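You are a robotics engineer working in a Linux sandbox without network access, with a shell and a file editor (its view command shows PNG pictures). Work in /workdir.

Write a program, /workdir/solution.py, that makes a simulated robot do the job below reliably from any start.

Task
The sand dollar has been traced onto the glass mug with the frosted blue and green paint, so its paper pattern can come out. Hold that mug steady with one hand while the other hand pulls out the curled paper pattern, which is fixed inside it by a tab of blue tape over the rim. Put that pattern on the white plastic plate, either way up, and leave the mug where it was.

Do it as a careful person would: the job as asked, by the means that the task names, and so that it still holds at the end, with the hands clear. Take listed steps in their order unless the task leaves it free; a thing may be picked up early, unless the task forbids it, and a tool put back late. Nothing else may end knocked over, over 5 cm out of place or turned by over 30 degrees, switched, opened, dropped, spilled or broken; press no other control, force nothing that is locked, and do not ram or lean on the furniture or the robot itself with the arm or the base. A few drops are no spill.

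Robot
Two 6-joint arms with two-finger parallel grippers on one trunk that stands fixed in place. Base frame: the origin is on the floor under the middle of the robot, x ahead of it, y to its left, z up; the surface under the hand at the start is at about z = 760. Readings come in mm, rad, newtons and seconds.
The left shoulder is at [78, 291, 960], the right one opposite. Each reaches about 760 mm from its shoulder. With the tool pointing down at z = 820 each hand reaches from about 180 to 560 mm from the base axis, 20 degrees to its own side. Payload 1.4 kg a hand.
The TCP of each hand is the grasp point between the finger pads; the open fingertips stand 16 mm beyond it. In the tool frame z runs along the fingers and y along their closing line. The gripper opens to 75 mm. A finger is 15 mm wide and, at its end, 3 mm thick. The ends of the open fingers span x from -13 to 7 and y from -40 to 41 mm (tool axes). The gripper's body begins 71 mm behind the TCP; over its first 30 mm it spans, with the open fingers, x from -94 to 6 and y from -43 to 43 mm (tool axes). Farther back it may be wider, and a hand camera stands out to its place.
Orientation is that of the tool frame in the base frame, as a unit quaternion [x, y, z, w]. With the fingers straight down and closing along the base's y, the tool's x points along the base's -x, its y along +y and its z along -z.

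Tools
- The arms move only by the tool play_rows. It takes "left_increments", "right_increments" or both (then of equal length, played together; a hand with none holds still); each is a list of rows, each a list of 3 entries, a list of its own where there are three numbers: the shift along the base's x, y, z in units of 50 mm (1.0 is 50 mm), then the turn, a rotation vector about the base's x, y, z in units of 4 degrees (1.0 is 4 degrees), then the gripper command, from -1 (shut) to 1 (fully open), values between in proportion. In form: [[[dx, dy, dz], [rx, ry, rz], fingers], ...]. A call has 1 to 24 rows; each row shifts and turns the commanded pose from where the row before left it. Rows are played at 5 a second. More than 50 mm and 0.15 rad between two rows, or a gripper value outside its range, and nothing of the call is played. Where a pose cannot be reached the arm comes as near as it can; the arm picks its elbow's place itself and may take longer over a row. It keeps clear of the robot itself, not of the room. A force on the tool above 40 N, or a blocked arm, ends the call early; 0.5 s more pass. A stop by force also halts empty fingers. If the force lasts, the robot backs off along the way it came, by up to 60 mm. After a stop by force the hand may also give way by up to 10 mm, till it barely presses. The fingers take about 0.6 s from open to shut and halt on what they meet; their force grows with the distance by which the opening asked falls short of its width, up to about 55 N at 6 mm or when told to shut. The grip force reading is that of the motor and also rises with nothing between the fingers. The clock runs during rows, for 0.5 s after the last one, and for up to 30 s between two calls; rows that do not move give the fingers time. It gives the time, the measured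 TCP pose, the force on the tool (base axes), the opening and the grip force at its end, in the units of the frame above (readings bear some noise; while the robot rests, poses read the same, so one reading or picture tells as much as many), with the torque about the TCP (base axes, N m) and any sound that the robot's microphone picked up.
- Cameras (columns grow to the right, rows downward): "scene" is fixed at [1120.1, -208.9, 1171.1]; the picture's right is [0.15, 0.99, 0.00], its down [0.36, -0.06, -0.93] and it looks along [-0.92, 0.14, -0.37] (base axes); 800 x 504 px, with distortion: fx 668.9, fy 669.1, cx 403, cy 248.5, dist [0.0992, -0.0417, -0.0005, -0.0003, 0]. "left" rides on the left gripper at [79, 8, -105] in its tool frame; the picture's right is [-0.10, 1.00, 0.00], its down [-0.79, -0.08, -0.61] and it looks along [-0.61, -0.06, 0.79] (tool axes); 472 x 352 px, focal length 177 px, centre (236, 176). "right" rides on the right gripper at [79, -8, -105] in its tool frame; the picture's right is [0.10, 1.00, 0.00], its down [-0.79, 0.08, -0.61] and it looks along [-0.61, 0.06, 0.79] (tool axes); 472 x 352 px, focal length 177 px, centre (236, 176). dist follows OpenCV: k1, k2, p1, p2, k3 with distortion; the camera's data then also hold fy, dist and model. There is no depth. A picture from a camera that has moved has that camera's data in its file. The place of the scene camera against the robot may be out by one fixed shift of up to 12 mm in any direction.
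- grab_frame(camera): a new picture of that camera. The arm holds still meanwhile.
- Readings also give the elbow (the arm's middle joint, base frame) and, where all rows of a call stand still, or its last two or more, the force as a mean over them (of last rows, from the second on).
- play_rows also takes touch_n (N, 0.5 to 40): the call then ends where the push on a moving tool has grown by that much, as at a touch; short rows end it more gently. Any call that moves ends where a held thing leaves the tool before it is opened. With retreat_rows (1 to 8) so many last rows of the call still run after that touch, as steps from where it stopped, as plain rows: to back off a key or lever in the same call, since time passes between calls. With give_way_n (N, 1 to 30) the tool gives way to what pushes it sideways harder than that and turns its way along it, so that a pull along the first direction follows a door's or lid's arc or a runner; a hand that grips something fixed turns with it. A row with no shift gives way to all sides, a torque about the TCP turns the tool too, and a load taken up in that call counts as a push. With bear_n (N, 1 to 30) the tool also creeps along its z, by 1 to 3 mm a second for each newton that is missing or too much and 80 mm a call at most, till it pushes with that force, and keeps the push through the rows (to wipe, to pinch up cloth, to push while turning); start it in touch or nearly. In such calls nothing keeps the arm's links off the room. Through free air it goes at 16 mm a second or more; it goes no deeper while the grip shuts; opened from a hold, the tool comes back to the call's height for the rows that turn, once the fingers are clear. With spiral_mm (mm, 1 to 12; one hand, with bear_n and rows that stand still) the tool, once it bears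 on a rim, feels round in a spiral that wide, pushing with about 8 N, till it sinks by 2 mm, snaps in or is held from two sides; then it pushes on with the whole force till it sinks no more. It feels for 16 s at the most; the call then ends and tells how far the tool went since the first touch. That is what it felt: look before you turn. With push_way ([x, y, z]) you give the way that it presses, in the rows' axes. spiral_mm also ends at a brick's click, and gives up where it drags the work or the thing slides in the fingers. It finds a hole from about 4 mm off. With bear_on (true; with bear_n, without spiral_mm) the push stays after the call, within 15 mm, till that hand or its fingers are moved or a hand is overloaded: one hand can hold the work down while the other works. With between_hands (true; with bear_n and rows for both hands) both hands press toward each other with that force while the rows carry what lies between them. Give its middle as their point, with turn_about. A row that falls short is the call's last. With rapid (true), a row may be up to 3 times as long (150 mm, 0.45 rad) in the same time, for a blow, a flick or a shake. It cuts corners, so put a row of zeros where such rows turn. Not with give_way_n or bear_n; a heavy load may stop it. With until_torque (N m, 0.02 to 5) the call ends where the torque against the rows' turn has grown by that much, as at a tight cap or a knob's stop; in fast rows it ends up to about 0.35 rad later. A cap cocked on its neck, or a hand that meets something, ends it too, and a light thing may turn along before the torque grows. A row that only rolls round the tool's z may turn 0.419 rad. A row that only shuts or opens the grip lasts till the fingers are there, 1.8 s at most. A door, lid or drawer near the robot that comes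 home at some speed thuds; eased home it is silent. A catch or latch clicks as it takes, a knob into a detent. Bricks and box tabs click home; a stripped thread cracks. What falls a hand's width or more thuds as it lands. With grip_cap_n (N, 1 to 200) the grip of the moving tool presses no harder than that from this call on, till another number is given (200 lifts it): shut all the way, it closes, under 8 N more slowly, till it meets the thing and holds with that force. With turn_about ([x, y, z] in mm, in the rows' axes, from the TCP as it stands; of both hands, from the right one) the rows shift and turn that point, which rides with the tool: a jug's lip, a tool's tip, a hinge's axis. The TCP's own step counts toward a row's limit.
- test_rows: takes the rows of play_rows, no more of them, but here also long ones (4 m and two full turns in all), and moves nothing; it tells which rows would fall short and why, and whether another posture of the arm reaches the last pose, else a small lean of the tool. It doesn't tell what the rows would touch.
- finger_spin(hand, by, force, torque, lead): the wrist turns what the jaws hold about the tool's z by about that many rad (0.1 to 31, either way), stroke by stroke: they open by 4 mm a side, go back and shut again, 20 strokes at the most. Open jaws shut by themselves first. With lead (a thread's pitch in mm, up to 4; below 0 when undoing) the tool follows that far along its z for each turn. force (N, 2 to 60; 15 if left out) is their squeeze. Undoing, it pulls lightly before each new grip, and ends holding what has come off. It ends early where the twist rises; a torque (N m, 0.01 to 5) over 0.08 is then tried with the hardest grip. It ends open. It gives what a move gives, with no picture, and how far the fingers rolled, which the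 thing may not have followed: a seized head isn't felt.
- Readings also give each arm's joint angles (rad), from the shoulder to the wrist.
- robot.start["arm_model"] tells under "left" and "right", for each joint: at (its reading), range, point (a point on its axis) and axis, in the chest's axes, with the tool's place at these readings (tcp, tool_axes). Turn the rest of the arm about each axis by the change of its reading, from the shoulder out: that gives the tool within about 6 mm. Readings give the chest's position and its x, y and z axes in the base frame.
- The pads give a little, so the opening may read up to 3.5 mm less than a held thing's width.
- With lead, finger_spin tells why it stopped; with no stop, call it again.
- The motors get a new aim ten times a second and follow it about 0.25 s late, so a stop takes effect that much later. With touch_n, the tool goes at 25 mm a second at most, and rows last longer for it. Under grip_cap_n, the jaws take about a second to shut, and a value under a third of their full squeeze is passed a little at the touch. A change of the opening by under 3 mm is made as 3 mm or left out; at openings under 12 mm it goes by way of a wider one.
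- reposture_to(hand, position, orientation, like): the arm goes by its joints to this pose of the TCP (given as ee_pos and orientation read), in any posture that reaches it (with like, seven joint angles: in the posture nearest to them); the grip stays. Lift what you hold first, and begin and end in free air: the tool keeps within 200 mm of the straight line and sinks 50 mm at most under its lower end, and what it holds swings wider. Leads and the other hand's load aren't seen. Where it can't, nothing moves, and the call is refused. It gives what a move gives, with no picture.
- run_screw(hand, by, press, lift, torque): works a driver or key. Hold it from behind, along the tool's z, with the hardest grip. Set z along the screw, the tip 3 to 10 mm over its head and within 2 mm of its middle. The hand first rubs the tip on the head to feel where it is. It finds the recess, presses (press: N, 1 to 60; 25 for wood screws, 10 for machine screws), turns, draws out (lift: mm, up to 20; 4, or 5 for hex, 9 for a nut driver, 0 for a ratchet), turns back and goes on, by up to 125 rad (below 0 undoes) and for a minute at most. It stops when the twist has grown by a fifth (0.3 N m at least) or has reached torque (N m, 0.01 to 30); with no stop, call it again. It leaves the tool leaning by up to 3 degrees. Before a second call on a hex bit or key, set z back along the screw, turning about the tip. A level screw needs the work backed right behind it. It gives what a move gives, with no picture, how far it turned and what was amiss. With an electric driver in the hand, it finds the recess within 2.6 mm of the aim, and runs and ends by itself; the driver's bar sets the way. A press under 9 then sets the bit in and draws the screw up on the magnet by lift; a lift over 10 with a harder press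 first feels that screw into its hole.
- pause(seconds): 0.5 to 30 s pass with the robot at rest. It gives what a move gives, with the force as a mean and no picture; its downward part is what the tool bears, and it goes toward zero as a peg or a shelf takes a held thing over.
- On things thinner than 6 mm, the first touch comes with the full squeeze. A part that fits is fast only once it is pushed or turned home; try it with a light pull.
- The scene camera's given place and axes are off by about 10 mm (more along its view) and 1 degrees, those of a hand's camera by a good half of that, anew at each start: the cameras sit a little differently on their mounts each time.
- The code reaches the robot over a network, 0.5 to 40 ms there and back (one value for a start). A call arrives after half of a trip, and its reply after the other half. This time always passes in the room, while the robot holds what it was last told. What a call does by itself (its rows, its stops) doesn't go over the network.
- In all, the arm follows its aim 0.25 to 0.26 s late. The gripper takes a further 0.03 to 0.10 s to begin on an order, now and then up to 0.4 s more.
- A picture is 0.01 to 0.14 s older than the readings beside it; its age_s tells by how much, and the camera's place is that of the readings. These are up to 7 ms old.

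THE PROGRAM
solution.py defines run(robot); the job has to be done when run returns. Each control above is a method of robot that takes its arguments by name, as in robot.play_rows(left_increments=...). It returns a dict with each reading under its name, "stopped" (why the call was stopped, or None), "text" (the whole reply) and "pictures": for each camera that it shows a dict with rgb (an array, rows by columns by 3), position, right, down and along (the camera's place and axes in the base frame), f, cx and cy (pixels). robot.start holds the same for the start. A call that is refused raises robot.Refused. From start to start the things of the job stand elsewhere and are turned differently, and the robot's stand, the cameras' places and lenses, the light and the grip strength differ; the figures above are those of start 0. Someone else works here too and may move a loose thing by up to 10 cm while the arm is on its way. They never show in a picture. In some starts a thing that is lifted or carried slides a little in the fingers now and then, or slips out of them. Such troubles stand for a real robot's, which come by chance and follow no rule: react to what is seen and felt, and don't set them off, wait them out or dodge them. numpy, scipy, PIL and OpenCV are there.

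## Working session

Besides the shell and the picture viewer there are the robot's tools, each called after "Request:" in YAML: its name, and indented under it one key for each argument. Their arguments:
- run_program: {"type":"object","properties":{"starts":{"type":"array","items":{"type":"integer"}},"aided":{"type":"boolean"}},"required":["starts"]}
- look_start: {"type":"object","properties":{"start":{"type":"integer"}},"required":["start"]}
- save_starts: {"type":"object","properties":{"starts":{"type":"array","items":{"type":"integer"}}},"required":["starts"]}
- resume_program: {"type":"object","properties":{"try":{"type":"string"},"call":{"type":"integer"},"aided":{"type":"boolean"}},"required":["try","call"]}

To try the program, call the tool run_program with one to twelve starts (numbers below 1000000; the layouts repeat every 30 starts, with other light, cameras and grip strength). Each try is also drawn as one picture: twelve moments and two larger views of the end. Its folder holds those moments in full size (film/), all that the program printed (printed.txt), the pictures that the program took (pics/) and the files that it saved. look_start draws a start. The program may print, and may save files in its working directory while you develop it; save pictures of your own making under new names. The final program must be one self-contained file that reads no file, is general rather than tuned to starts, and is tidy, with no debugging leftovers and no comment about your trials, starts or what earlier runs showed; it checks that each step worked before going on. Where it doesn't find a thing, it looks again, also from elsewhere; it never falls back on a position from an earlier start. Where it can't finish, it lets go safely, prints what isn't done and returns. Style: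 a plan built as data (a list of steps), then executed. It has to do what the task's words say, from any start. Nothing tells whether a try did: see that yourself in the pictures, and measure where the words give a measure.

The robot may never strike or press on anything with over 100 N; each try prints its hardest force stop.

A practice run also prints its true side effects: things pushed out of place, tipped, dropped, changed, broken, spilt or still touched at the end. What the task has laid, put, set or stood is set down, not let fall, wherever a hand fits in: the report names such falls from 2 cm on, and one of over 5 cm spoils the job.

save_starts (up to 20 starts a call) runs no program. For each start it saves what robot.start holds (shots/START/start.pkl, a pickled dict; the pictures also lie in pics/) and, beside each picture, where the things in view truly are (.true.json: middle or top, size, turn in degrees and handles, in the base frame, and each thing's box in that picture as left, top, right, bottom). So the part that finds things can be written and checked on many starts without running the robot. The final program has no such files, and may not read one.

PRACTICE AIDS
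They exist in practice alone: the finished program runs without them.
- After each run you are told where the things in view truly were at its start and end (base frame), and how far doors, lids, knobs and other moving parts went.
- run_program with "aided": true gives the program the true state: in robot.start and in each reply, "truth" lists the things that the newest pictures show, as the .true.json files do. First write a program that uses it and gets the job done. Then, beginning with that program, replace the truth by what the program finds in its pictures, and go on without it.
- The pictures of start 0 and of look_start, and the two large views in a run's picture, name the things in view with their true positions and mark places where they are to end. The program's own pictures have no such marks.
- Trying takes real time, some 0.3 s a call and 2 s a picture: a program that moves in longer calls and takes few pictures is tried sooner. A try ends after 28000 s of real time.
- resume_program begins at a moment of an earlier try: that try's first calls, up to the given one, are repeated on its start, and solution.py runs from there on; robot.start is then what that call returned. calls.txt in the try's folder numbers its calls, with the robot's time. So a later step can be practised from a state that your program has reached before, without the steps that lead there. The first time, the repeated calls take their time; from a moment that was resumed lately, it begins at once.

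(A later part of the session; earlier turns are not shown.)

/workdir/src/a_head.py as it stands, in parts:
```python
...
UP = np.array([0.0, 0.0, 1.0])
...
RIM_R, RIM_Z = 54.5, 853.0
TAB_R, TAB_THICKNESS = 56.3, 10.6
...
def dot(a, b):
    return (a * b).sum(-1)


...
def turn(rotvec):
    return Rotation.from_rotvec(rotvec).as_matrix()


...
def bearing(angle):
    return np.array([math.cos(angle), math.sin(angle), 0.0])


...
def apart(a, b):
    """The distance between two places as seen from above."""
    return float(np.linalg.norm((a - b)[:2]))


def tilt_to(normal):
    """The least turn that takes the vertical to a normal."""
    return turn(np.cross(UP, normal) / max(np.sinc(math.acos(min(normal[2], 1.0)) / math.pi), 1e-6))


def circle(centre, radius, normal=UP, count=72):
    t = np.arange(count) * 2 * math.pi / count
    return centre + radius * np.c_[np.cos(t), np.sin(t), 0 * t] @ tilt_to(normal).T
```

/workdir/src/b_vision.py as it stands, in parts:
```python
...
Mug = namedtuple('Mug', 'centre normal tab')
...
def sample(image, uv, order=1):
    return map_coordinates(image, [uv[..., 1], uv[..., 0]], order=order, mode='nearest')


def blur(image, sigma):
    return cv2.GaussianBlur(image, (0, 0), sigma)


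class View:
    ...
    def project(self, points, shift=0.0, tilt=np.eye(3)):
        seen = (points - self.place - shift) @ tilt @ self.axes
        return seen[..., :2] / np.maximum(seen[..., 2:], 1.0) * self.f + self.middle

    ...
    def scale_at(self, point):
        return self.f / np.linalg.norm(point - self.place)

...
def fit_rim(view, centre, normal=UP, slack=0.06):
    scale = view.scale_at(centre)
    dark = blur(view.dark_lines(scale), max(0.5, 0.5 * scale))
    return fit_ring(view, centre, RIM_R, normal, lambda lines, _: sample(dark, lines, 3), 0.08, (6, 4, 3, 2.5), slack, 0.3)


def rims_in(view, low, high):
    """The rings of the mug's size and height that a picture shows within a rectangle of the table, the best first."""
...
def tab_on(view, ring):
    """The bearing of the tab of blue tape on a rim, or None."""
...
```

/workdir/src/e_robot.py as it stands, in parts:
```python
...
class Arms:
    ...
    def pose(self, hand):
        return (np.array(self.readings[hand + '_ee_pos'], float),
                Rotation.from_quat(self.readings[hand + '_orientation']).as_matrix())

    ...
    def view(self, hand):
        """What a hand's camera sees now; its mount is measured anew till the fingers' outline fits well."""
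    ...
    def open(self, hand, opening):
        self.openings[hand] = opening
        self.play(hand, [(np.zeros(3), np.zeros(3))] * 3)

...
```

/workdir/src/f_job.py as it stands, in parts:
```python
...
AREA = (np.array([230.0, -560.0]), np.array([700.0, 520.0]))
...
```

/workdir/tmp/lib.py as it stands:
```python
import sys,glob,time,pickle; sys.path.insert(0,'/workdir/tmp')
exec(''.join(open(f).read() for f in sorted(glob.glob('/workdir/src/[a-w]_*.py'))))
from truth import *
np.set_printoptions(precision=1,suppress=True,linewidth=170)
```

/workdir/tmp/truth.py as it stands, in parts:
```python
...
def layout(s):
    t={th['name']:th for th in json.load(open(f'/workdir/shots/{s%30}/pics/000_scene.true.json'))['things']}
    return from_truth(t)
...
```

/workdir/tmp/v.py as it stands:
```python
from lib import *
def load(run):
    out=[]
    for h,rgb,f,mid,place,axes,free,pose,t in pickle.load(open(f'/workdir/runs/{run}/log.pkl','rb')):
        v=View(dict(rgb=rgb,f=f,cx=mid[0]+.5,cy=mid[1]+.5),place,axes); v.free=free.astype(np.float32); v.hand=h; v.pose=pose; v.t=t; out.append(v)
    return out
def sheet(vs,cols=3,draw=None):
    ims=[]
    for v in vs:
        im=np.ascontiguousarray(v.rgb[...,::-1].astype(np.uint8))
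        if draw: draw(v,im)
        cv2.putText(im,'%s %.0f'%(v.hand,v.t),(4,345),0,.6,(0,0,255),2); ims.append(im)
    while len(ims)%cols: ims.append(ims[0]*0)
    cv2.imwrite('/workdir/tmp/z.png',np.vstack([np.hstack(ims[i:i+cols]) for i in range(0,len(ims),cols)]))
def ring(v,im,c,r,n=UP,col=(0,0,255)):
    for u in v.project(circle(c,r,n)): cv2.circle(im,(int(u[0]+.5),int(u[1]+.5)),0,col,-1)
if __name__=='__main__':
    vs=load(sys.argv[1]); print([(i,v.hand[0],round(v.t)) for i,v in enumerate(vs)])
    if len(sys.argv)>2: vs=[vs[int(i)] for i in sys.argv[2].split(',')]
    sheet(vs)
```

View /workdir/tmp/z2.png

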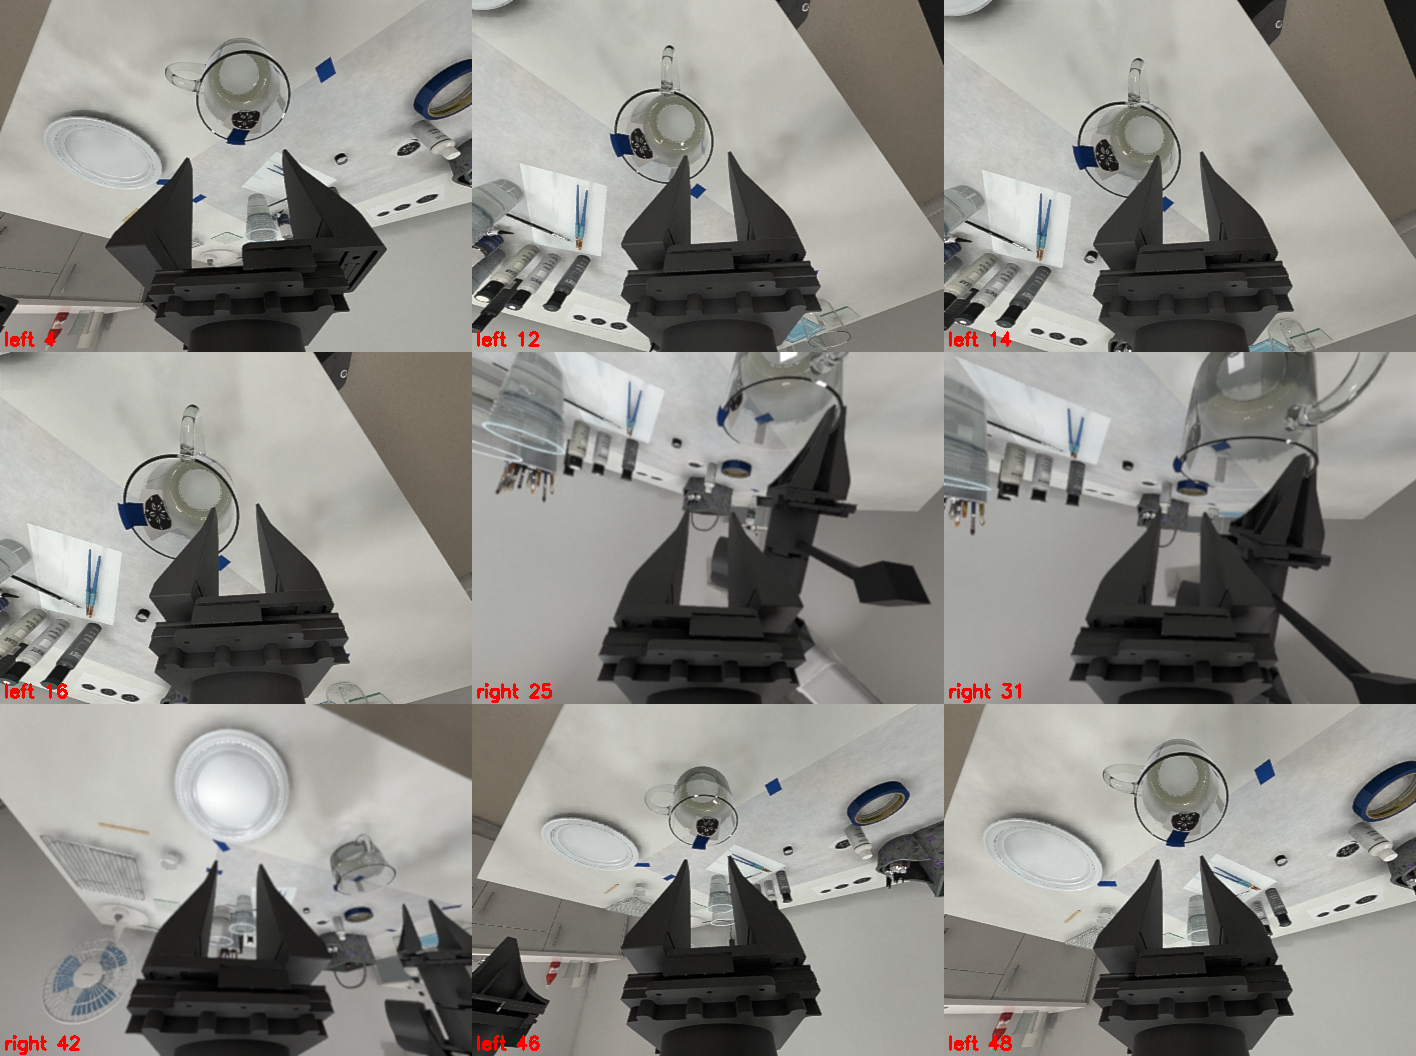

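View /workdir/tmp/z.png

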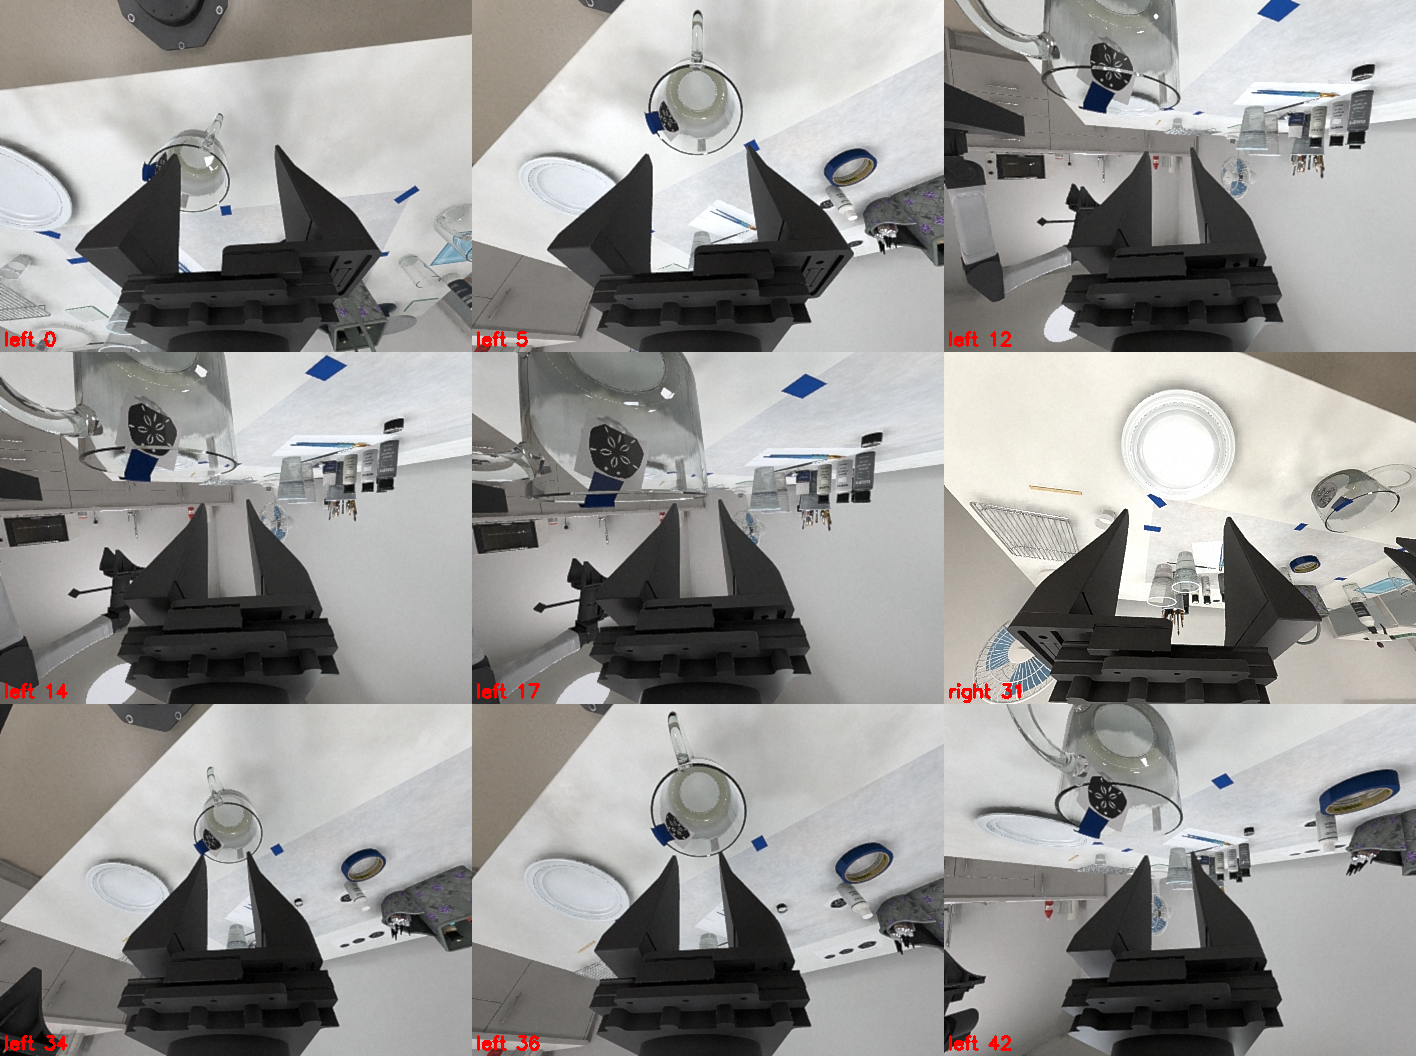

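```bash
cd /workdir; head -75 runs/012_start12/printed.txt | cut -c1-170; echo; head -45 runs/012_start20/printed.txt | cut -c1-170; sed -n 38,48p runs/012_start2/calls.txt | cut -c1-300
```

```text
t0 find the plate
    t0 plate left None
    t0 plate right [ 456. -409.  777.]
t0 find the mug
    t0 mug left None
    t0 mug right None
    t7 mug left None
    t9 mug right (array([ 517.5, -192.6]), 120, True, 'read', array([ 515. , -191.9,  849.1]), array([ 0.9, -0.2]))
    t12 mug right (array([ 515.6, -189.2]), 121, True, 'read', array([ 514.7, -188.4,  852.2]), array([ 0.4, -0.4]))
t12 have the mug within reach of both hands
    t24 mug right (array([ 517.7, -193.6]), 121, True, 'read', array([ 517.1, -193.8,  852.3]), array([0.4, 0.1]))
        fit_rim [-0.  -0.6 -0.5] [0.5 0.1] sup 0.68 h 141
        fit_rim [-0.2  1.8  0. ] [0.4 0.2] sup 0.57 h 114
    t33 shut right 3.9 54.0 [ 470.  -218.9  851.8]
Couldn't have the mug within reach of both hands: the right hand didn't get to its place
    t39 right [ 461.9 -221.4  859.4] [1.1, 0.6, -0.5] 3.6 ["stopped in row 5 (right hand): the force on the tool changed by as much as was asked; the commanded pose now l
    t40 right [ 461.5 -220.4  859. ] [0.7, 0.4, 0.1] 3.6 ["stopped in row 4 (right hand): the force on the tool changed by as much as was asked; the commanded pose now li
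    t42 right [ 461.5 -221.5  858.8] [-0.2, -0.2, 1.0] 3.6 ["stopped in row 4 (right hand): the force on the tool changed by as much as was asked; the commanded pose now 
    t43 right [ 461.3 -221.1  858.7] [-0.3, -0.1, -0.3] 3.6 ["stopped in row 4 (right hand): the force on the tool changed by as much as was asked; the commanded pose now
t47 find the plate
    t49 plate right [ 461.2 -407.9  777. ]
t49 find the mug
    t51 mug right (array([ 500.1, -197.8]), 119, True, 'read', array([ 497.9, -196.7,  850.3]), array([ 0.9, -0.4]))
    t54 mug right (array([ 498.6, -196.9]), 120, True, 'read', array([ 497.9, -196.2,  851.7]), array([ 0.3, -0.3]))
t54 have the mug within reach of both hands
    t62 mug right (array([ 500.6, -201. ]), 120, True, 'read', array([ 499.9, -201.3,  852.2]), array([0.5, 0.1]))
        fit_rim [ 0.1  0.8 -0.3] [0.5 0.1] sup 0.68 h 141
        fit_rim [-0.2  0.4 -0.4] [0.5 0.1] sup 0.56 h 114
    t70 shut right 3.9 54.3 [ 453.7 -226.1  851.4]
Couldn't have the mug within reach of both hands: the right hand didn't get to its place
    t76 right [ 448.  -228.7  858.6] [-1.4, 0.5, -0.6] 3.6 ["stopped in row 6 (right hand): the force on the tool changed by as much as was asked; the commanded pose now 
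    t78 right [ 447.7 -229.1  858.3] [-0.1, 0.6, 0.0] 3.6 ["stopped in row 5 (right hand): the force on the tool changed by as much as was asked; the commanded pose now l
    t79 right [ 448.  -229.   857.8] [1.0, 0.1, 0.0] 3.6 ["stopped in row 5 (right hand): the force on the tool changed by as much as was asked; the commanded pose now li
    t80 right [ 448.4 -228.5  857.6] [-0.7, 0.0, 0.6] 3.6 ["stopped in row 5 (right hand): the force on the tool changed by as much as was asked; the commanded pose now l
t84 find the plate
    t86 plate right [ 460.7 -406.4  777. ]
t86 find the mug
    t89 mug right (array([ 488.2, -205.5]), 119, True, 'read', array([ 486.3, -204.5,  851.2]), array([ 0.7, -0.3]))
    t91 mug right (array([ 487.3, -204.2]), 119, True, 'read', array([ 486.4, -203.6,  851.8]), array([ 0.5, -0.3]))
t91 have the mug within reach of both hands
    t101 mug right (array([ 489. , -208.5]), 119, True, 'read', array([ 488.2, -208.6,  852.2]), array([0.6, 0. ]))
        fit_rim [ 0.1  0.7 -0.1] [0.6 0.2] sup 0.68 h 139
        fit_rim [-0.5  1.7 -0.3] [0.6 0.1] sup 0.55 h 114
    t111 shut right 3.6 53.7 [ 440.9 -230.5  852.8]
    t125 right [ 498.  -224.6  859.4] [0.7, 0.6, -1.3] 3.4 ["stopped in row 7 (right hand): the force on the tool changed by as much as was asked; the commanded pose now 
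    t127 right [ 498.6 -225.4  857.8] [-0.9, -1.4, 0.2] 3.4 ["stopped in row 4 (right hand): the force on the tool changed by as much as was asked; the commanded pose now
    t128 right [ 498.7 -225.7  857.7] [-2.0, -1.0, -0.3] 3.4 ["stopped in row 4 (right hand): the force on the tool changed by as much as was asked; the commanded pose no
    t130 right [ 498.7 -225.9  857.5] [2.3, 0.6, 0.7] 3.4 ["stopped in row 4 (right hand): the force on the tool changed by as much as was asked; the commanded pose now l
    t135 mug right (array([ 497.2, -179.4]), 186, True, 'read', array([ 496.3, -178.9,  851.6]), array([ 0.3, -0.2]))
    t137 mug right (array([ 498.1, -181. ]), 186, True, 'read', array([ 497.2, -179.9,  851.6]), array([ 0.4, -0.5]))
    roles right 6.3 (357, -12) (203, 54) [np.float64(1.0), np.float64(0.98)]
t137 hold the mug
    t146 mug left (array([ 499.8, -177.6]), 196, True, 'read', array([ 494.4, -179.5,  855.3]), array([3.5, 1.2]))
        fit_rim [ 3.5  1.7 -0.7] [3.5 1.4] sup 0.48 h 56
        fit_rim [ 0.7 -0.7  0.2] [3.4 0.3] sup 0.64 h 29
    t161 shut left 5.9 27.6 [ 539.7 -144.8  846.9]
t161 pull the pattern out
    t164 mug right (array([ 486.4, -176.4]), 184, True, 'read', array([ 493. , -178.8,  847.8]), array([-3.5,  1.3]))
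        fit_rim [1.  0.1 2.3] [-1.   1.1] sup 0.61 h 174
        fit_rim [ 0.3 -0.7  1. ] [0.  0.7] sup 0.56 h 147
    t176 right [ 440.7 -181.   859.5] [-2.1, -0.3, 1.2] 10.2 ['heard: pop']
    t176 shut right 10.2 24.8 [ 440.7 -181.   859.5]
t183 let go of the mug
t186 lay the pattern on the plate
        fit_plate [-1.  -2.  -0.5] [-0.1 -0.6] sup 0.68 h 99
t210 see that the pattern lies on the plate
t212 put the mug back where it was
    t214 mug right (array([ 497.9, -178. ]), 186, False, 'read', array([ 497.1, -177.6,  852.8]), array([ 0.6, -0.3]))
        fit_rim [-0.1  0.9  0.2] [ 0.6 -0.4] sup 0.81 h 141
        fit_rim [-0.2 -0.5 -0.3] [ 0.7 -0.3] sup 0.68 h 115
    t223 shut right 4.3 53.5 [ 502.2 -230.4  852.1]
    t238 right [ 443.5 -230.6  855.8] [-1.1, 0.6, 0.7] 4.1 []
    t240 right [ 447.9 -229.9  853.3] [-0.7, 1.1, 3.4] 4.1 []
    t241 right [ 448.7 -229.8  851. ] [-1.4, -0.2, 6.9] 4.1 []
    t242 right [ 448.7 -230.   850. ] [-2.7, -0.2, 9.3] 4.2 []

t0 find the plate
    t0 plate left None
    t0 plate right [497.1  -8.6 777. ]
t0 find the mug
    t0 mug left None
    t0 mug right None
    t11 mug left (array([550. , 377.8]), 164, True, 'read', array([558.3, 377.3, 864. ]), array([-3.1,  0.2]))
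    t14 mug left (array([546.1, 386.7]), 167, True, 'read', array([550.5, 390.4, 858.9]), array([-2.4, -2. ]))
t14 have the mug within reach of both hands
    t22 mug left (array([547.6, 383.5]), 166, True, 'read', array([551.2, 385.8, 857.7]), array([-2.4, -1.6]))
        fit_rim [-1.  -0.6  1.3] [-2.8 -1.7] sup 0.72 h 140
        fit_rim [-0.5 -0.7 -0.1] [-3.  -1.6] sup 0.58 h 117
    t32 shut left 4.0 53.0 [535.  332.7 856.6]
    t44 left [465.5 189.2 859.5] [0.7, -0.2, -0.7] 3.8 ["stopped in row 7 (left hand): the force on the tool changed by as much as was asked; the commanded pose now lies 
    t45 left [465.3 188.7 858.9] [-0.1, 0.6, 0.6] 3.8 ["stopped in row 5 (left hand): the force on the tool changed by as much as was asked; the commanded pose now lies o
    t47 left [465.2 188.8 858.6] [-1.2, -0.3, -0.2] 3.8 ["stopped in row 5 (left hand): the force on the tool changed by as much as was asked; the commanded pose now lies
    t52 mug left (array([477.1, 241.7]), 165, True, 'read', array([483.7, 244.1, 858.3]), array([-2.4, -0.9]))
    t54 mug left (array([477.1, 241. ]), 166, True, 'read', array([482.3, 242.9, 855.8]), array([-2.6, -0.9]))
    roles right 6.5 (8, 54) (208, -10) [np.float64(0.98), np.float64(1.0)]
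t54 hold the mug
    t59 mug left (array([473.9, 243.3]), 165, True, 'read', array([477.2, 245.4, 851.4]), array([-2. , -1.3]))
        fit_rim [-0.8 -0.9  0.9] [-2.  -1.3] sup 0.77 h 174
        fit_rim [-0.5 -0.4 -0.2] [-2.2 -1.3] sup 0.75 h 151
    t72 shut left 6.1 26.5 [524.9 255.1 853. ]
t72 pull the pattern out
    t78 mug right (array([470.3, 252.9]), 157, True, 'read', array([473.1, 255. , 867.9]), array([-1.9, -1.4]))
        fit_rim [-2.6  0.3  1. ] [-1.9 -1.8] sup 0.59 h 64
        fit_rim [-1.9 -1.4 -0.4] [-1.7 -1.6] sup 0.46 h 31
Couldn't pull the pattern out: the right hand didn't get to its place
t93 find the plate
    t96 plate right [505.2 -14.2 777. ]
t96 find the mug
    t100 mug left (array([477. , 240.5]), 164, True, 'read', array([483.5, 243.1, 857.5]), array([-2.4, -0.9]))
    t103 mug left (array([477.6, 240.2]), 164, True, 'read', array([482.5, 242. , 855.9]), array([-2.5, -0.9]))
t103 have the mug within reach of both hands
    roles right 6.4 (8, 54) (208, -10) [np.float64(0.98), np.float64(1.0)]
t103 hold the mug
    t112 mug left (array([474.1, 243.8]), 164, True, 'read', array([477. , 245.8, 850.9]), array([-1.8, -1.3]))
        fit_rim [-0.8 -0.2  1.3] [-2.  -1.4] sup 0.76 h 174
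        fit_rim [-0.5 -0.6 -0.2] [-2.2 -1.4] sup 0.75 h 149
    t122 shut left 5.9 26.8 [525.4 254.8 852.4]
t122 pull the pattern out
    t128 mug right (array([470.1, 254. ]), 156, True, 'read', array([472.7, 256. , 868. ]), array([-1.7, -1.3]))
        fit_rim [-1.3 -0.5  0.8] [-1.5 -1.6] sup 0.57 h 64
        fit_rim [-2.  -0.5  0.2] [-1.8 -1.7] sup 0.39 h 31
38 45.3 s play_rows
39 46.0 s play_rows
40 46.0 s grab_frame
41 47.3 s play_rows
42 49.2 s play_rows
43 50.5 s play_rows
44 52.6 s play_rows
45 53.7 s play_rows
46 56.8 s play_rows
47 57.5 s play_rows
48 57.5 s grab_frame
```

View /workdir/runs/012_start2/film.png

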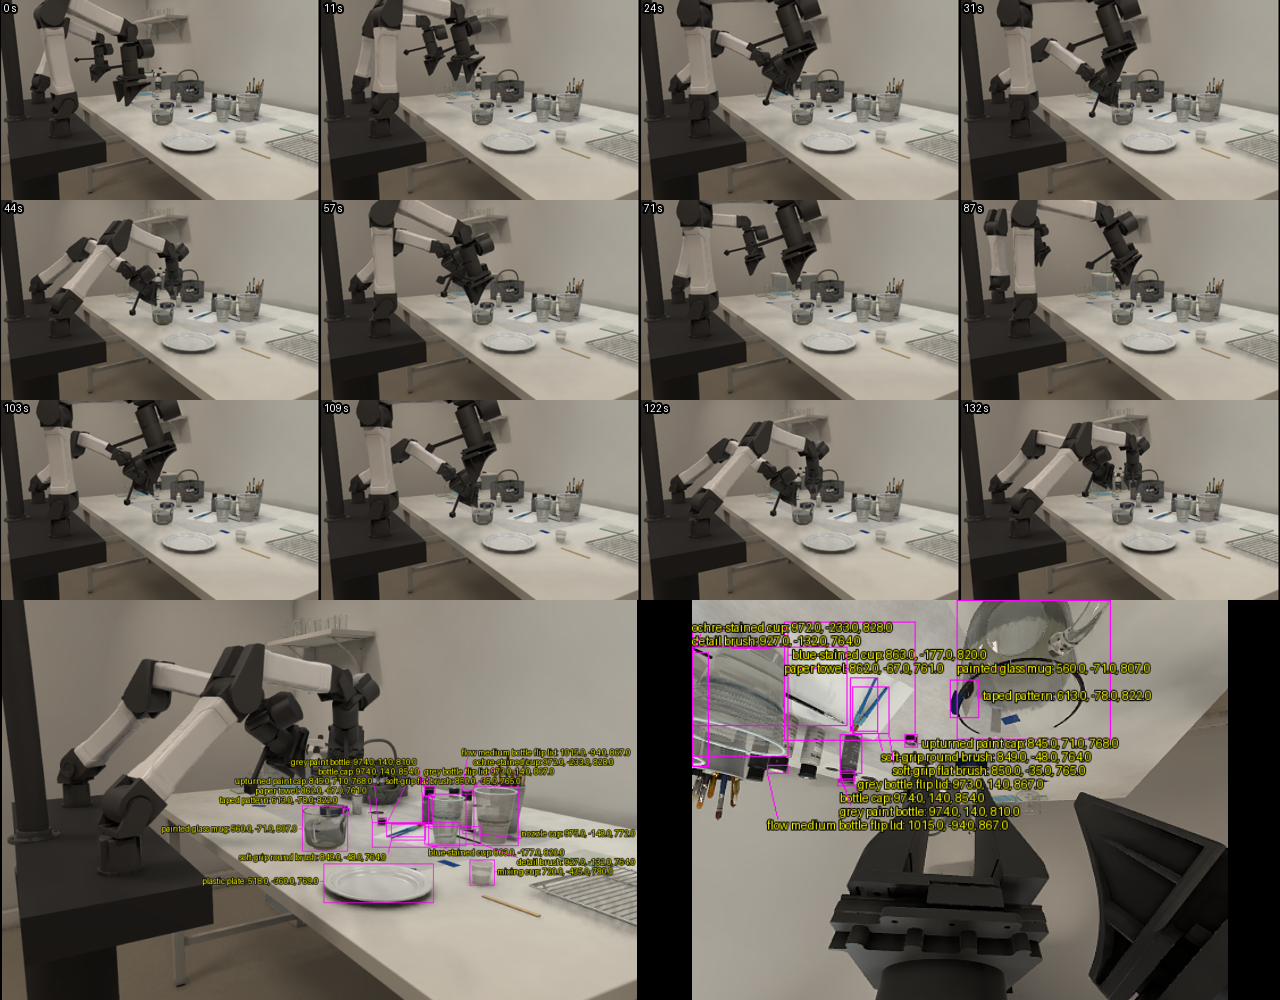

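```bash
cd /workdir/tmp; cat > r.py <<'E'
from v import *
def rims_near(view, pivot, mug, most=8):
    scale = view.scale_at(mug.centre)
    gy, gx = np.gradient(blur(np.log(blur(view.grey, 0.5) + 20), max(0.8, 0.8*scale)))
    (gxy, gxx), gyy = np.gradient(gx), np.gradient(gy, axis=0)
    sig2=max(0.8, 0.8*scale)**2+.25
    grow = np.ones((2*round(1.2*scale)+1,)*2, np.uint8)
    lines=[]
    for a in np.arange(8)*math.pi/8:
        c,s=math.cos(a),math.sin(a)
        across = gxx * c * c + 2 * gxy * c * s + gyy * s * s
        slope=np.abs(gx*c+gy*s)
        e=np.clip((across - np.abs(gxx + gyy - across))*sig2-0.5*slope*math.sqrt(sig2), 0, 0.05) / 0.05
        lines.append(cv2.dilate((e*view.free).astype(np.float32),grow))
    lines=np.array(lines)
    tape=blur(view.blue,2*scale)
    steps=np.arange(-21,22,3.0)
    shifts=np.stack(np.meshgrid(steps,steps,steps),-1).reshape(-1,3)
    cands=[]
    for tx,ty in itertools.product(np.radians([-6,-3,0,3,6]),repeat=2):
        T=turn([tx,ty,0]); centre=pivot+T@(mug.centre-pivot); normal=T@UP
        pts=circle(centre,RIM_R,normal,48)
        along=view.project(np.roll(pts,-1,0))-view.project(np.roll(pts,1,0))
        k=np.round(np.arctan2(along[:,0],-along[:,1])/(math.pi/8)).astype(int)%8
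        uv=np.round(view.project(pts+shifts[:,None])).astype(int)
        h,w=view.grey.shape
        sc=lines[k,np.clip(uv[...,1],0,h-1),np.clip(uv[...,0],0,w-1)].mean(1)
        sc+=0.15*sample(tape,view.project(centre+shifts+T@(TAB_R*bearing(mug.tab)-3*UP)))
        sc-=0.05*(dot(shifts,shifts)/20**2+(tx*tx+ty*ty)/0.12**2)
        for i in np.argsort(-sc)[:10]: cands.append((sc[i],centre+shifts[i],normal))
    cands.sort(key=lambda c:-c[0]); picked=[]
    for c in cands:
        if all(np.linalg.norm(c[1]-p[1])>5 or np.linalg.norm(c[2]-p[2])>0.06 for p in picked): picked.append(c)
        if len(picked)==most: break
    return [(c[0],fit_rim(view,c[1],c[2],0.04)) for c in picked]
def levelled(v,ring):
    p=v.pose[0]; return p+(ring.centre-p)@tilt_to(ring.normal)
if __name__=='__main__':
    import os
    out=[]
    for run in sorted(os.listdir('../runs')):
        if run[:3] not in('010','012'): continue
        s=int(run.split('start')[1]); c,tab,plate=layout(s); mug=Mug(c,UP,tab)
        for i,v in enumerate(load(run)):
            z=v.pose[1][:,2]; lean=math.degrees(math.acos(-z[2]))
            d=np.linalg.norm(v.pose[0]-mug.centre)
            if abs(v.pose[1][2,1])>0.2: continue
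            if lean<30 and d<300:
                r=[r for r in rims_in(v,*AREA) if r.support>0.6]
                if r and apart(levelled(v,r[0]),mug.centre)<200:
                    t=tab_on(v,r[0]); mug=Mug(np.r_[levelled(v,r[0])[:2],RIM_Z],UP,t if t is not None else mug.tab)
            if lean>=30 and d<175 and v.pose[0][2]<990:
                v.mug=mug; v.run=run; v.i=i; v.lean=lean; out.append(v)
    pickle.dump([(v.run,v.i,tuple(v.mug),v.lean) for v in out],open('low.pkl','wb'))
    for k,v in enumerate(out):
        t=time.time(); rs=rims_near(v,v.pose[0],v.mug); best=max(rs,key=lambda r:r[1].support)
        r=best[1]
        print(k,v.run,v.i,'lean %.0f h %.0f'%(v.lean,(v.place-r.centre)@r.normal),'sc %.2f top %.2f sup %.2f'%(best[0],rs[0][0],r.support),'sup0 %.2f'%rs[0][1].support,'d %.1f'%np.linalg.norm(rs[0][1].centre-r.centre),levelled(v,r)-v.mug.centre,np.degrees(r.normal[:2]),'%.1fs'%(time.time()-t))
E
python r.py
```

```text
0 010_start0 3 lean 38 h 121 sc 0.78 top 0.78 sup 0.68 sup0 0.68 d 0.0 [ 5.2 -2.2  8.7] [-1.8 -0.1] 0.9s
1 010_start0 4 lean 39 h 96 sc 0.78 top 0.78 sup 0.66 sup0 0.66 d 0.0 [ 7.5 -3.9  9.7] [-2.  0.] 0.9s
2 010_start0 5 lean 39 h 72 sc 0.72 top 0.72 sup 0.61 sup0 0.61 d 0.0 [ 6.9 -3.5  9.5] [-2.   0.2] 1.0s
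3 010_start1 6 lean 54 h 103 sc 0.61 top 0.61 sup 0.53 sup0 0.53 d 0.0 [20.5 -1.8 -7.2] [ 1.2 -2. ] 1.0s
4 010_start1 7 lean 53 h 59 sc 0.69 top 0.69 sup 0.54 sup0 0.54 d 0.0 [16.3 -2.1 -2.1] [ 1.  -0.6] 1.1s
5 010_start1 8 lean 52 h 26 sc 0.60 top 0.71 sup 0.51 sup0 0.43 d 14.0 [  3.6 -17.3   4.5] [-0.6  1.5] 1.2s
6 010_start2 8 lean 35 h 140 sc 0.87 top 0.87 sup 0.70 sup0 0.70 d 0.0 [  7.5  -6.9 -12.1] [4.7 2.4] 0.8s
7 010_start2 9 lean 62 h 77 sc 0.52 top 0.54 sup 0.31 sup0 0.28 d 34.4 [ 1.5  1.1 -0.9] [3.3 0.4] 1.0s
8 010_start2 12 lean 36 h 138 sc 0.81 top 0.81 sup 0.68 sup0 0.68 d 0.0 [  0.7   1.8 -12.6] [4.6 2.3] 1.0s
9 010_start2 13 lean 61 h 78 sc 0.47 top 0.49 sup 0.32 sup0 0.31 d 0.0 [-6.2  9.8 -0.3] [3.2 0.1] 1.2s
10 010_start2 16 lean 36 h 141 sc 0.85 top 0.85 sup 0.67 sup0 0.67 d 0.0 [  0.3   2.1 -14.2] [4.6 2.4] 0.9s
11 010_start2 17 lean 62 h 77 sc 0.48 top 0.53 sup 0.30 sup0 0.28 d 43.5 [-5.8  9.7 -1.2] [3.1 0.1] 1.0s
12 010_start2 20 lean 36 h 139 sc 0.86 top 0.86 sup 0.66 sup0 0.66 d 0.0 [  0.2   2.2 -12.6] [4.7 2.4] 0.9s
13 010_start2 21 lean 62 h 77 sc 0.49 top 0.51 sup 0.29 sup0 0.28 d 0.5 [-6.4  9.3 -0.9] [3.  0.1] 1.1s
14 010_start3 4 lean 53 h 75 sc 0.53 top 0.56 sup 0.57 sup0 0.57 d 0.0 [-3.4 11.4 23.3] [-6.8  2.5] 1.1s
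15 010_start3 5 lean 61 h 55 sc 0.62 top 0.62 sup 0.58 sup0 0.58 d 0.0 [-6.4 13.  26.3] [-6.7  1.8] 1.3s
16 010_start3 6 lean 60 h 35 sc 0.51 top 0.54 sup 0.49 sup0 0.33 d 17.3 [-6.8 11.2 24.5] [-6.6  1.4] 1.3s
17 010_start3 7 lean 36 h 134 sc 0.77 top 0.77 sup 0.57 sup0 0.57 d 0.0 [ 8.2 15.3  6.1] [-2.6 -1.4] 0.9s
18 010_start3 8 lean 38 h 98 sc 0.57 top 0.72 sup 0.59 sup0 0.58 d 0.2 [ 9.5 14.1  7. ] [-2.4 -1.9] 1.0s
19 010_start3 9 lean 38 h 69 sc 0.72 top 0.72 sup 0.58 sup0 0.58 d 0.0 [ 9.5 14.   6.2] [-2.4 -1.8] 1.0s
20 010_start5 3 lean 38 h 121 sc 0.79 top 0.79 sup 0.68 sup0 0.68 d 0.0 [-3.7 11.1  9.4] [ 1.3 -3. ] 0.9s
21 010_start5 4 lean 39 h 94 sc 0.79 top 0.79 sup 0.66 sup0 0.66 d 0.0 [-4.6 11.7 10.1] [ 1.4 -3.1] 0.9s
22 010_start5 5 lean 39 h 71 sc 0.55 top 0.68 sup 0.60 sup0 0.59 d 0.0 [-3.3 11.  10.1] [ 1.4 -3. ] 1.0s
23 010_start8 8 lean 48 h 107 sc 0.62 top 0.62 sup 0.52 sup0 0.52 d 0.0 [-5.3 -1.1  6.6] [ 2.3 -2.9] 1.0s
24 010_start8 9 lean 49 h 77 sc 0.62 top 0.62 sup 0.58 sup0 0.58 d 0.0 [-4.8 -1.   7.5] [ 2.3 -3.1] 1.0s
25 010_start8 10 lean 50 h 44 sc 0.46 top 0.55 sup 0.49 sup0 0.47 d 0.1 [-5.6  0.1  7.3] [ 2.3 -3. ] 1.1s
26 012_start10 5 lean 62 h 67 sc 0.63 top 0.67 sup 0.55 sup0 0.52 d 0.1 [-1.1  3.5  4.6] [-0.8  0.6] 1.1s
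27 012_start10 6 lean 61 h 40 sc 0.63 top 0.64 sup 0.47 sup0 0.38 d 3.1 [2.9 2.5 6.2] [0.1 1.1] 1.2s
28 012_start10 7 lean 61 h 16 sc 0.56 top 0.67 sup 0.50 sup0 0.49 d 1.0 [3.  1.5 4.5] [-0.6  1.8] 1.2s
29 012_start11 6 lean 54 h 87 sc 0.77 top 0.77 sup 0.62 sup0 0.62 d 0.0 [-1.8 10.3  4.2] [ 2.2 -1.7] 0.9s
30 012_start11 7 lean 56 h 56 sc 0.79 top 0.79 sup 0.59 sup0 0.59 d 0.0 [-1.3  9.4  5.1] [ 2.4 -1.6] 1.1s
31 012_start11 8 lean 56 h 32 sc 0.61 top 0.70 sup 0.47 sup0 0.41 d 7.2 [-1.4 11.9  4.8] [ 2.3 -2.1] 1.2s
32 012_start12 26 lean 54 h 88 sc 0.68 top 0.71 sup 0.66 sup0 0.48 d 23.7 [ 1.7  3.4 -0.9] [3.5 1.2] 1.0s
33 012_start12 27 lean 54 h 56 sc 0.57 top 0.60 sup 0.49 sup0 0.45 d 18.2 [ 3.3  4.5 -1.2] [3.6 1.4] 1.0s
34 012_start12 28 lean 53 h 29 sc 0.69 top 0.70 sup 0.68 sup0 0.65 d 0.0 [ 2.4  2.5 -0.4] [3.4 0.3] 1.0s
35 012_start17 16 lean 48 h 99 sc 0.70 top 0.70 sup 0.53 sup0 0.53 d 0.0 [0.1 7.6 7.5] [-1.6 -0.8] 1.0s
36 012_start17 17 lean 49 h 76 sc 0.71 top 0.71 sup 0.54 sup0 0.54 d 0.0 [0.6 7.4 8.4] [-1.4 -1. ] 1.0s
37 012_start17 18 lean 48 h 43 sc 0.59 top 0.59 sup 0.46 sup0 0.46 d 0.0 [-0.3  8.2  8.6] [-1.4 -1.1] 1.2s
38 012_start2 9 lean 36 h 141 sc 0.86 top 0.86 sup 0.68 sup0 0.68 d 0.0 [  7.9  -6.8 -12.4] [4.6 2.4] 0.9s
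39 012_start2 10 lean 63 h 75 sc 0.81 top 0.81 sup 0.66 sup0 0.66 d 0.0 [ 7.7  5.5 -1.8] [1.6 0.9] 0.9s
40 012_start2 11 lean 61 h 37 sc 0.69 top 0.69 sup 0.53 sup0 0.53 d 0.0 [ 8.3  7.1 -0.9] [1.5 0.8] 1.2s
41 012_start2 12 lean 61 h -0 sc 0.58 top 0.62 sup 0.52 sup0 0.41 d 3.3 [19.7  7.4 -0.6] [7.  1.1] 1.4s
42 012_start2 13 lean 42 h 133 sc 0.74 top 0.74 sup 0.54 sup0 0.54 d 0.0 [ 10.8  -2.6 -14.9] [ 5.3 -0.2] 0.9s
43 012_start2 14 lean 39 h 91 sc 0.64 top 0.64 sup 0.52 sup0 0.52 d 0.0 [ 10.9  -1.2 -11.5] [5.4 0.3] 1.0s
44 012_start2 18 lean 36 h 142 sc 0.82 top 0.82 sup 0.68 sup0 0.68 d 0.0 [  0.7   2.2 -12.7] [4.8 2.3] 0.9s
45 012_start2 19 lean 54 h 96 sc 0.79 top 0.81 sup 0.71 sup0 0.51 d 21.2 [-3.8 13.2 -0.2] [3.6 0. ] 1.0s
46 012_start2 20 lean 55 h 75 sc 0.53 top 0.72 sup 0.69 sup0 0.68 d 0.1 [-11.4  15.6 -15.2] [ 6.3 -1.3] 1.0s
47 012_start2 23 lean 36 h 141 sc 0.85 top 0.85 sup 0.68 sup0 0.68 d 0.0 [  0.1   2.3 -12.9] [4.8 2.4] 0.8s
48 012_start2 24 lean 62 h 70 sc 0.71 top 0.71 sup 0.54 sup0 0.48 d 4.7 [ 0.6 14.5  0.3] [1.3 0.8] 1.1s
49 012_start2 25 lean 61 h 38 sc 0.68 top 0.68 sup 0.53 sup0 0.53 d 0.0 [ 1.9 16.2 -0.7] [1.4 0.9] 1.1s
50 012_start2 26 lean 61 h -1 sc 0.56 top 0.60 sup 0.57 sup0 0.47 d 17.5 [29.7 22.4 -0.5] [6.7 0.6] 1.3s
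51 012_start2 27 lean 42 h 132 sc 0.74 top 0.74 sup 0.50 sup0 0.50 d 0.0 [  3.6   9.3 -13.2] [5.  0.6] 0.9s
52 012_start2 28 lean 39 h 99 sc 0.46 top 0.62 sup 0.50 sup0 0.49 d 0.2 [  0.6   9.2 -23. ] [7.3 1.3] 1.1s
53 012_start2 29 lean 37 h 55 sc 0.49 top 0.60 sup 0.50 sup0 0.49 d 0.0 [  4.7  10.1 -13. ] [5.8 1.5] 1.0s
54 012_start20 16 lean 53 h 89 sc 0.65 top 0.65 sup 0.60 sup0 0.60 d 0.0 [-4.   9.7 11.3] [-1.9 -1.4] 0.9s
55 012_start20 17 lean 56 h 64 sc 0.56 top 0.61 sup 0.60 sup0 0.59 d 0.0 [-5.9 10.  13.3] [-1.9 -1.8] 1.0s
56 012_start20 18 lean 56 h 31 sc 0.39 top 0.50 sup 0.53 sup0 0.47 d 0.2 [-2.  12.7 11.2] [-2.3 -0.4] 1.2s
57 012_start20 25 lean 54 h 89 sc 0.59 top 0.65 sup 0.60 sup0 0.59 d 0.0 [-4.2 10.  11.9] [-1.7 -1.3] 0.9s
58 012_start20 26 lean 56 h 64 sc 0.61 top 0.61 sup 0.57 sup0 0.57 d 0.0 [-4.7  9.6 13.7] [-1.5 -1.6] 1.0s
59 012_start20 27 lean 56 h 28 sc 0.45 top 0.50 sup 0.50 sup0 0.42 d 29.7 [-0.1 14.3 11.4] [-1.1  0.6] 1.2s
60 012_start25 7 lean 62 h 62 sc 0.47 top 0.48 sup 0.45 sup0 0.33 d 5.6 [-7.1 21.9 17.7] [-5.1 -0.9] 1.1s
61 012_start25 11 lean 62 h 61 sc 0.57 top 0.57 sup 0.44 sup0 0.44 d 0.0 [-5.7 23.1 16.7] [-4.9 -0.8] 1.0s
62 012_start25 15 lean 62 h 63 sc 0.53 top 0.53 sup 0.44 sup0 0.44 d 0.0 [-6.1 23.4 17.8] [-5. -1.] 1.1s
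63 012_start25 19 lean 62 h 64 sc 0.42 top 0.48 sup 0.45 sup0 0.44 d 0.1 [-6.2 22.7 17.2] [-5.  -0.8] 1.1s
64 012_start3 6 lean 61 h 51 sc 0.74 top 0.74 sup 0.58 sup0 0.58 d 0.0 [-5.3 16.7 19.4] [-6.9  0.6] 1.2s
65 012_start3 7 lean 64 h 30 sc 0.55 top 0.55 sup 0.55 sup0 0.55 d 0.0 [-8.2 12.6 24. ] [-6.8  1. ] 1.1s
66 012_start3 8 lean 64 h 0 sc 0.60 top 0.62 sup 0.59 sup0 0.31 d 36.7 [-6.2  0.7 22.2] [-6.4 -2.6] 1.3s
67 012_start3 12 lean 53 h 77 sc 0.57 top 0.61 sup 0.65 sup0 0.62 d 0.0 [-3.8 11.  25.9] [-6.8  2.7] 1.1s
68 012_start3 16 lean 53 h 76 sc 0.61 top 0.61 sup 0.62 sup0 0.59 d 0.0 [-4.  10.3 25.7] [-6.6  2.3] 1.1s
69 012_start3 20 lean 53 h 76 sc 0.61 top 0.62 sup 0.62 sup0 0.57 d 0.1 [-4.4 10.7 25.6] [-6.5  2.5] 1.1s
70 012_start4 8 lean 49 h 123 sc 0.54 top 0.58 sup 0.51 sup0 0.47 d 0.7 [  9.8  -8.2 -13.3] [ 6.4 -4.6] 1.0s
71 012_start4 9 lean 47 h 62 sc 0.52 top 0.55 sup 0.41 sup0 0.35 d 2.3 [  9.6  -5.5 -10. ] [ 6.5 -1.4] 1.1s
72 012_start4 16 lean 48 h 119 sc 0.55 top 0.61 sup 0.45 sup0 0.42 d 0.1 [ 12.7 -10.4 -13.5] [ 7.3 -5.5] 1.2s
73 012_start4 17 lean 48 h 50 sc 0.39 top 0.52 sup 0.42 sup0 0.37 d 27.3 [ 16.9   6.5 -15.7] [10.2  2.2] 1.2s
74 012_start4 24 lean 48 h 121 sc 0.52 top 0.55 sup 0.47 sup0 0.46 d 0.3 [ 15.7 -10.5 -12.6] [ 7.6 -5.4] 1.1s
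75 012_start4 25 lean 48 h 56 sc 0.39 top 0.45 sup 0.41 sup0 0.37 d 14.4 [ 14.7  -1.  -12.7] [ 8.7 -1.9] 1.1s
76 012_start4 32 lean 48 h 121 sc 0.61 top 0.61 sup 0.47 sup0 0.47 d 0.0 [  9.3  -8.3 -13.4] [ 6.7 -5. ] 1.1s
77 012_start4 33 lean 48 h 58 sc 0.44 top 0.50 sup 0.39 sup0 0.38 d 1.1 [  9.8  -3.8 -10.6] [ 7.  -1.5] 1.3s
78 012_start6 9 lean 43 h 123 sc 0.72 top 0.80 sup 0.57 sup0 0.56 d 0.1 [ 6.7 -1.7  2.6] [ 1.9 -2.1] 0.9s
79 012_start6 10 lean 42 h 89 sc 0.69 top 0.72 sup 0.47 sup0 0.45 d 0.3 [ 7.6 -1.5  2.6] [ 2.2 -1.9] 1.0s
80 012_start6 11 lean 42 h 57 sc 0.56 top 0.71 sup 0.50 sup0 0.49 d 0.1 [ 6.3 -0.9  2.7] [ 2.4 -1.8] 1.0s
81 012_start7 7 lean 54 h 82 sc 0.93 top 0.93 sup 0.69 sup0 0.69 d 0.0 [-1.6  3.1  7.3] [ 0.4 -2.6] 1.1s
82 012_start7 8 lean 54 h 55 sc 0.78 top 0.78 sup 0.61 sup0 0.61 d 0.0 [-0.2  2.7  8.7] [ 0.3 -2.6] 1.2s
83 012_start7 9 lean 54 h 25 sc 0.84 top 0.84 sup 0.53 sup0 0.53 d 0.0 [1.6 3.9 8.5] [ 2.6 -1. ] 1.1s
84 012_start9 8 lean 62 h 69 sc 0.69 top 0.82 sup 0.68 sup0 0.67 d 0.0 [-1.3 -8.2 11.5] [ 1. -4.] 0.9s
85 012_start9 9 lean 65 h 35 sc 0.63 top 0.67 sup 0.56 sup0 0.48 d 0.1 [-2.3 -6.1 13.5] [ 0.6 -2.6] 1.5s
86 012_start9 10 lean 65 h 18 sc 0.56 top 0.67 sup 0.46 sup0 0.44 d 0.4 [-6.3  9.4 10.7] [-0.4 -3. ] 1.3s
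```

```bash
cd /workdir/tmp; cat > s.py <<'E'
from r import *
L=pickle.load(open('low.pkl','rb')); cache={}
def get(k):
    run,i,mug,lean=L[k]
    if run not in cache: cache[run]=load(run)
    v=cache[run][i]; v.mug=Mug(*mug); v.k=k; return v
def draw(v,im):
    r=max(rims_near(v,v.pose[0],v.mug),key=lambda r:r[1].support)[1]
    for u in v.project(circle(r.centre,RIM_R,r.normal,40)): cv2.circle(im,(int(u[0]+.5),int(u[1]+.5)),1,(0,0,255),-1)
    cv2.putText(im,'%d'%v.k,(400,345),0,.6,(0,0,255),2)
if __name__=='__main__': sheet([get(int(k)) for k in sys.argv[1].split(',')],draw=draw)
E
python s.py 45,46,52,60,67,70,72,73,75
```

```text
(no output)
```

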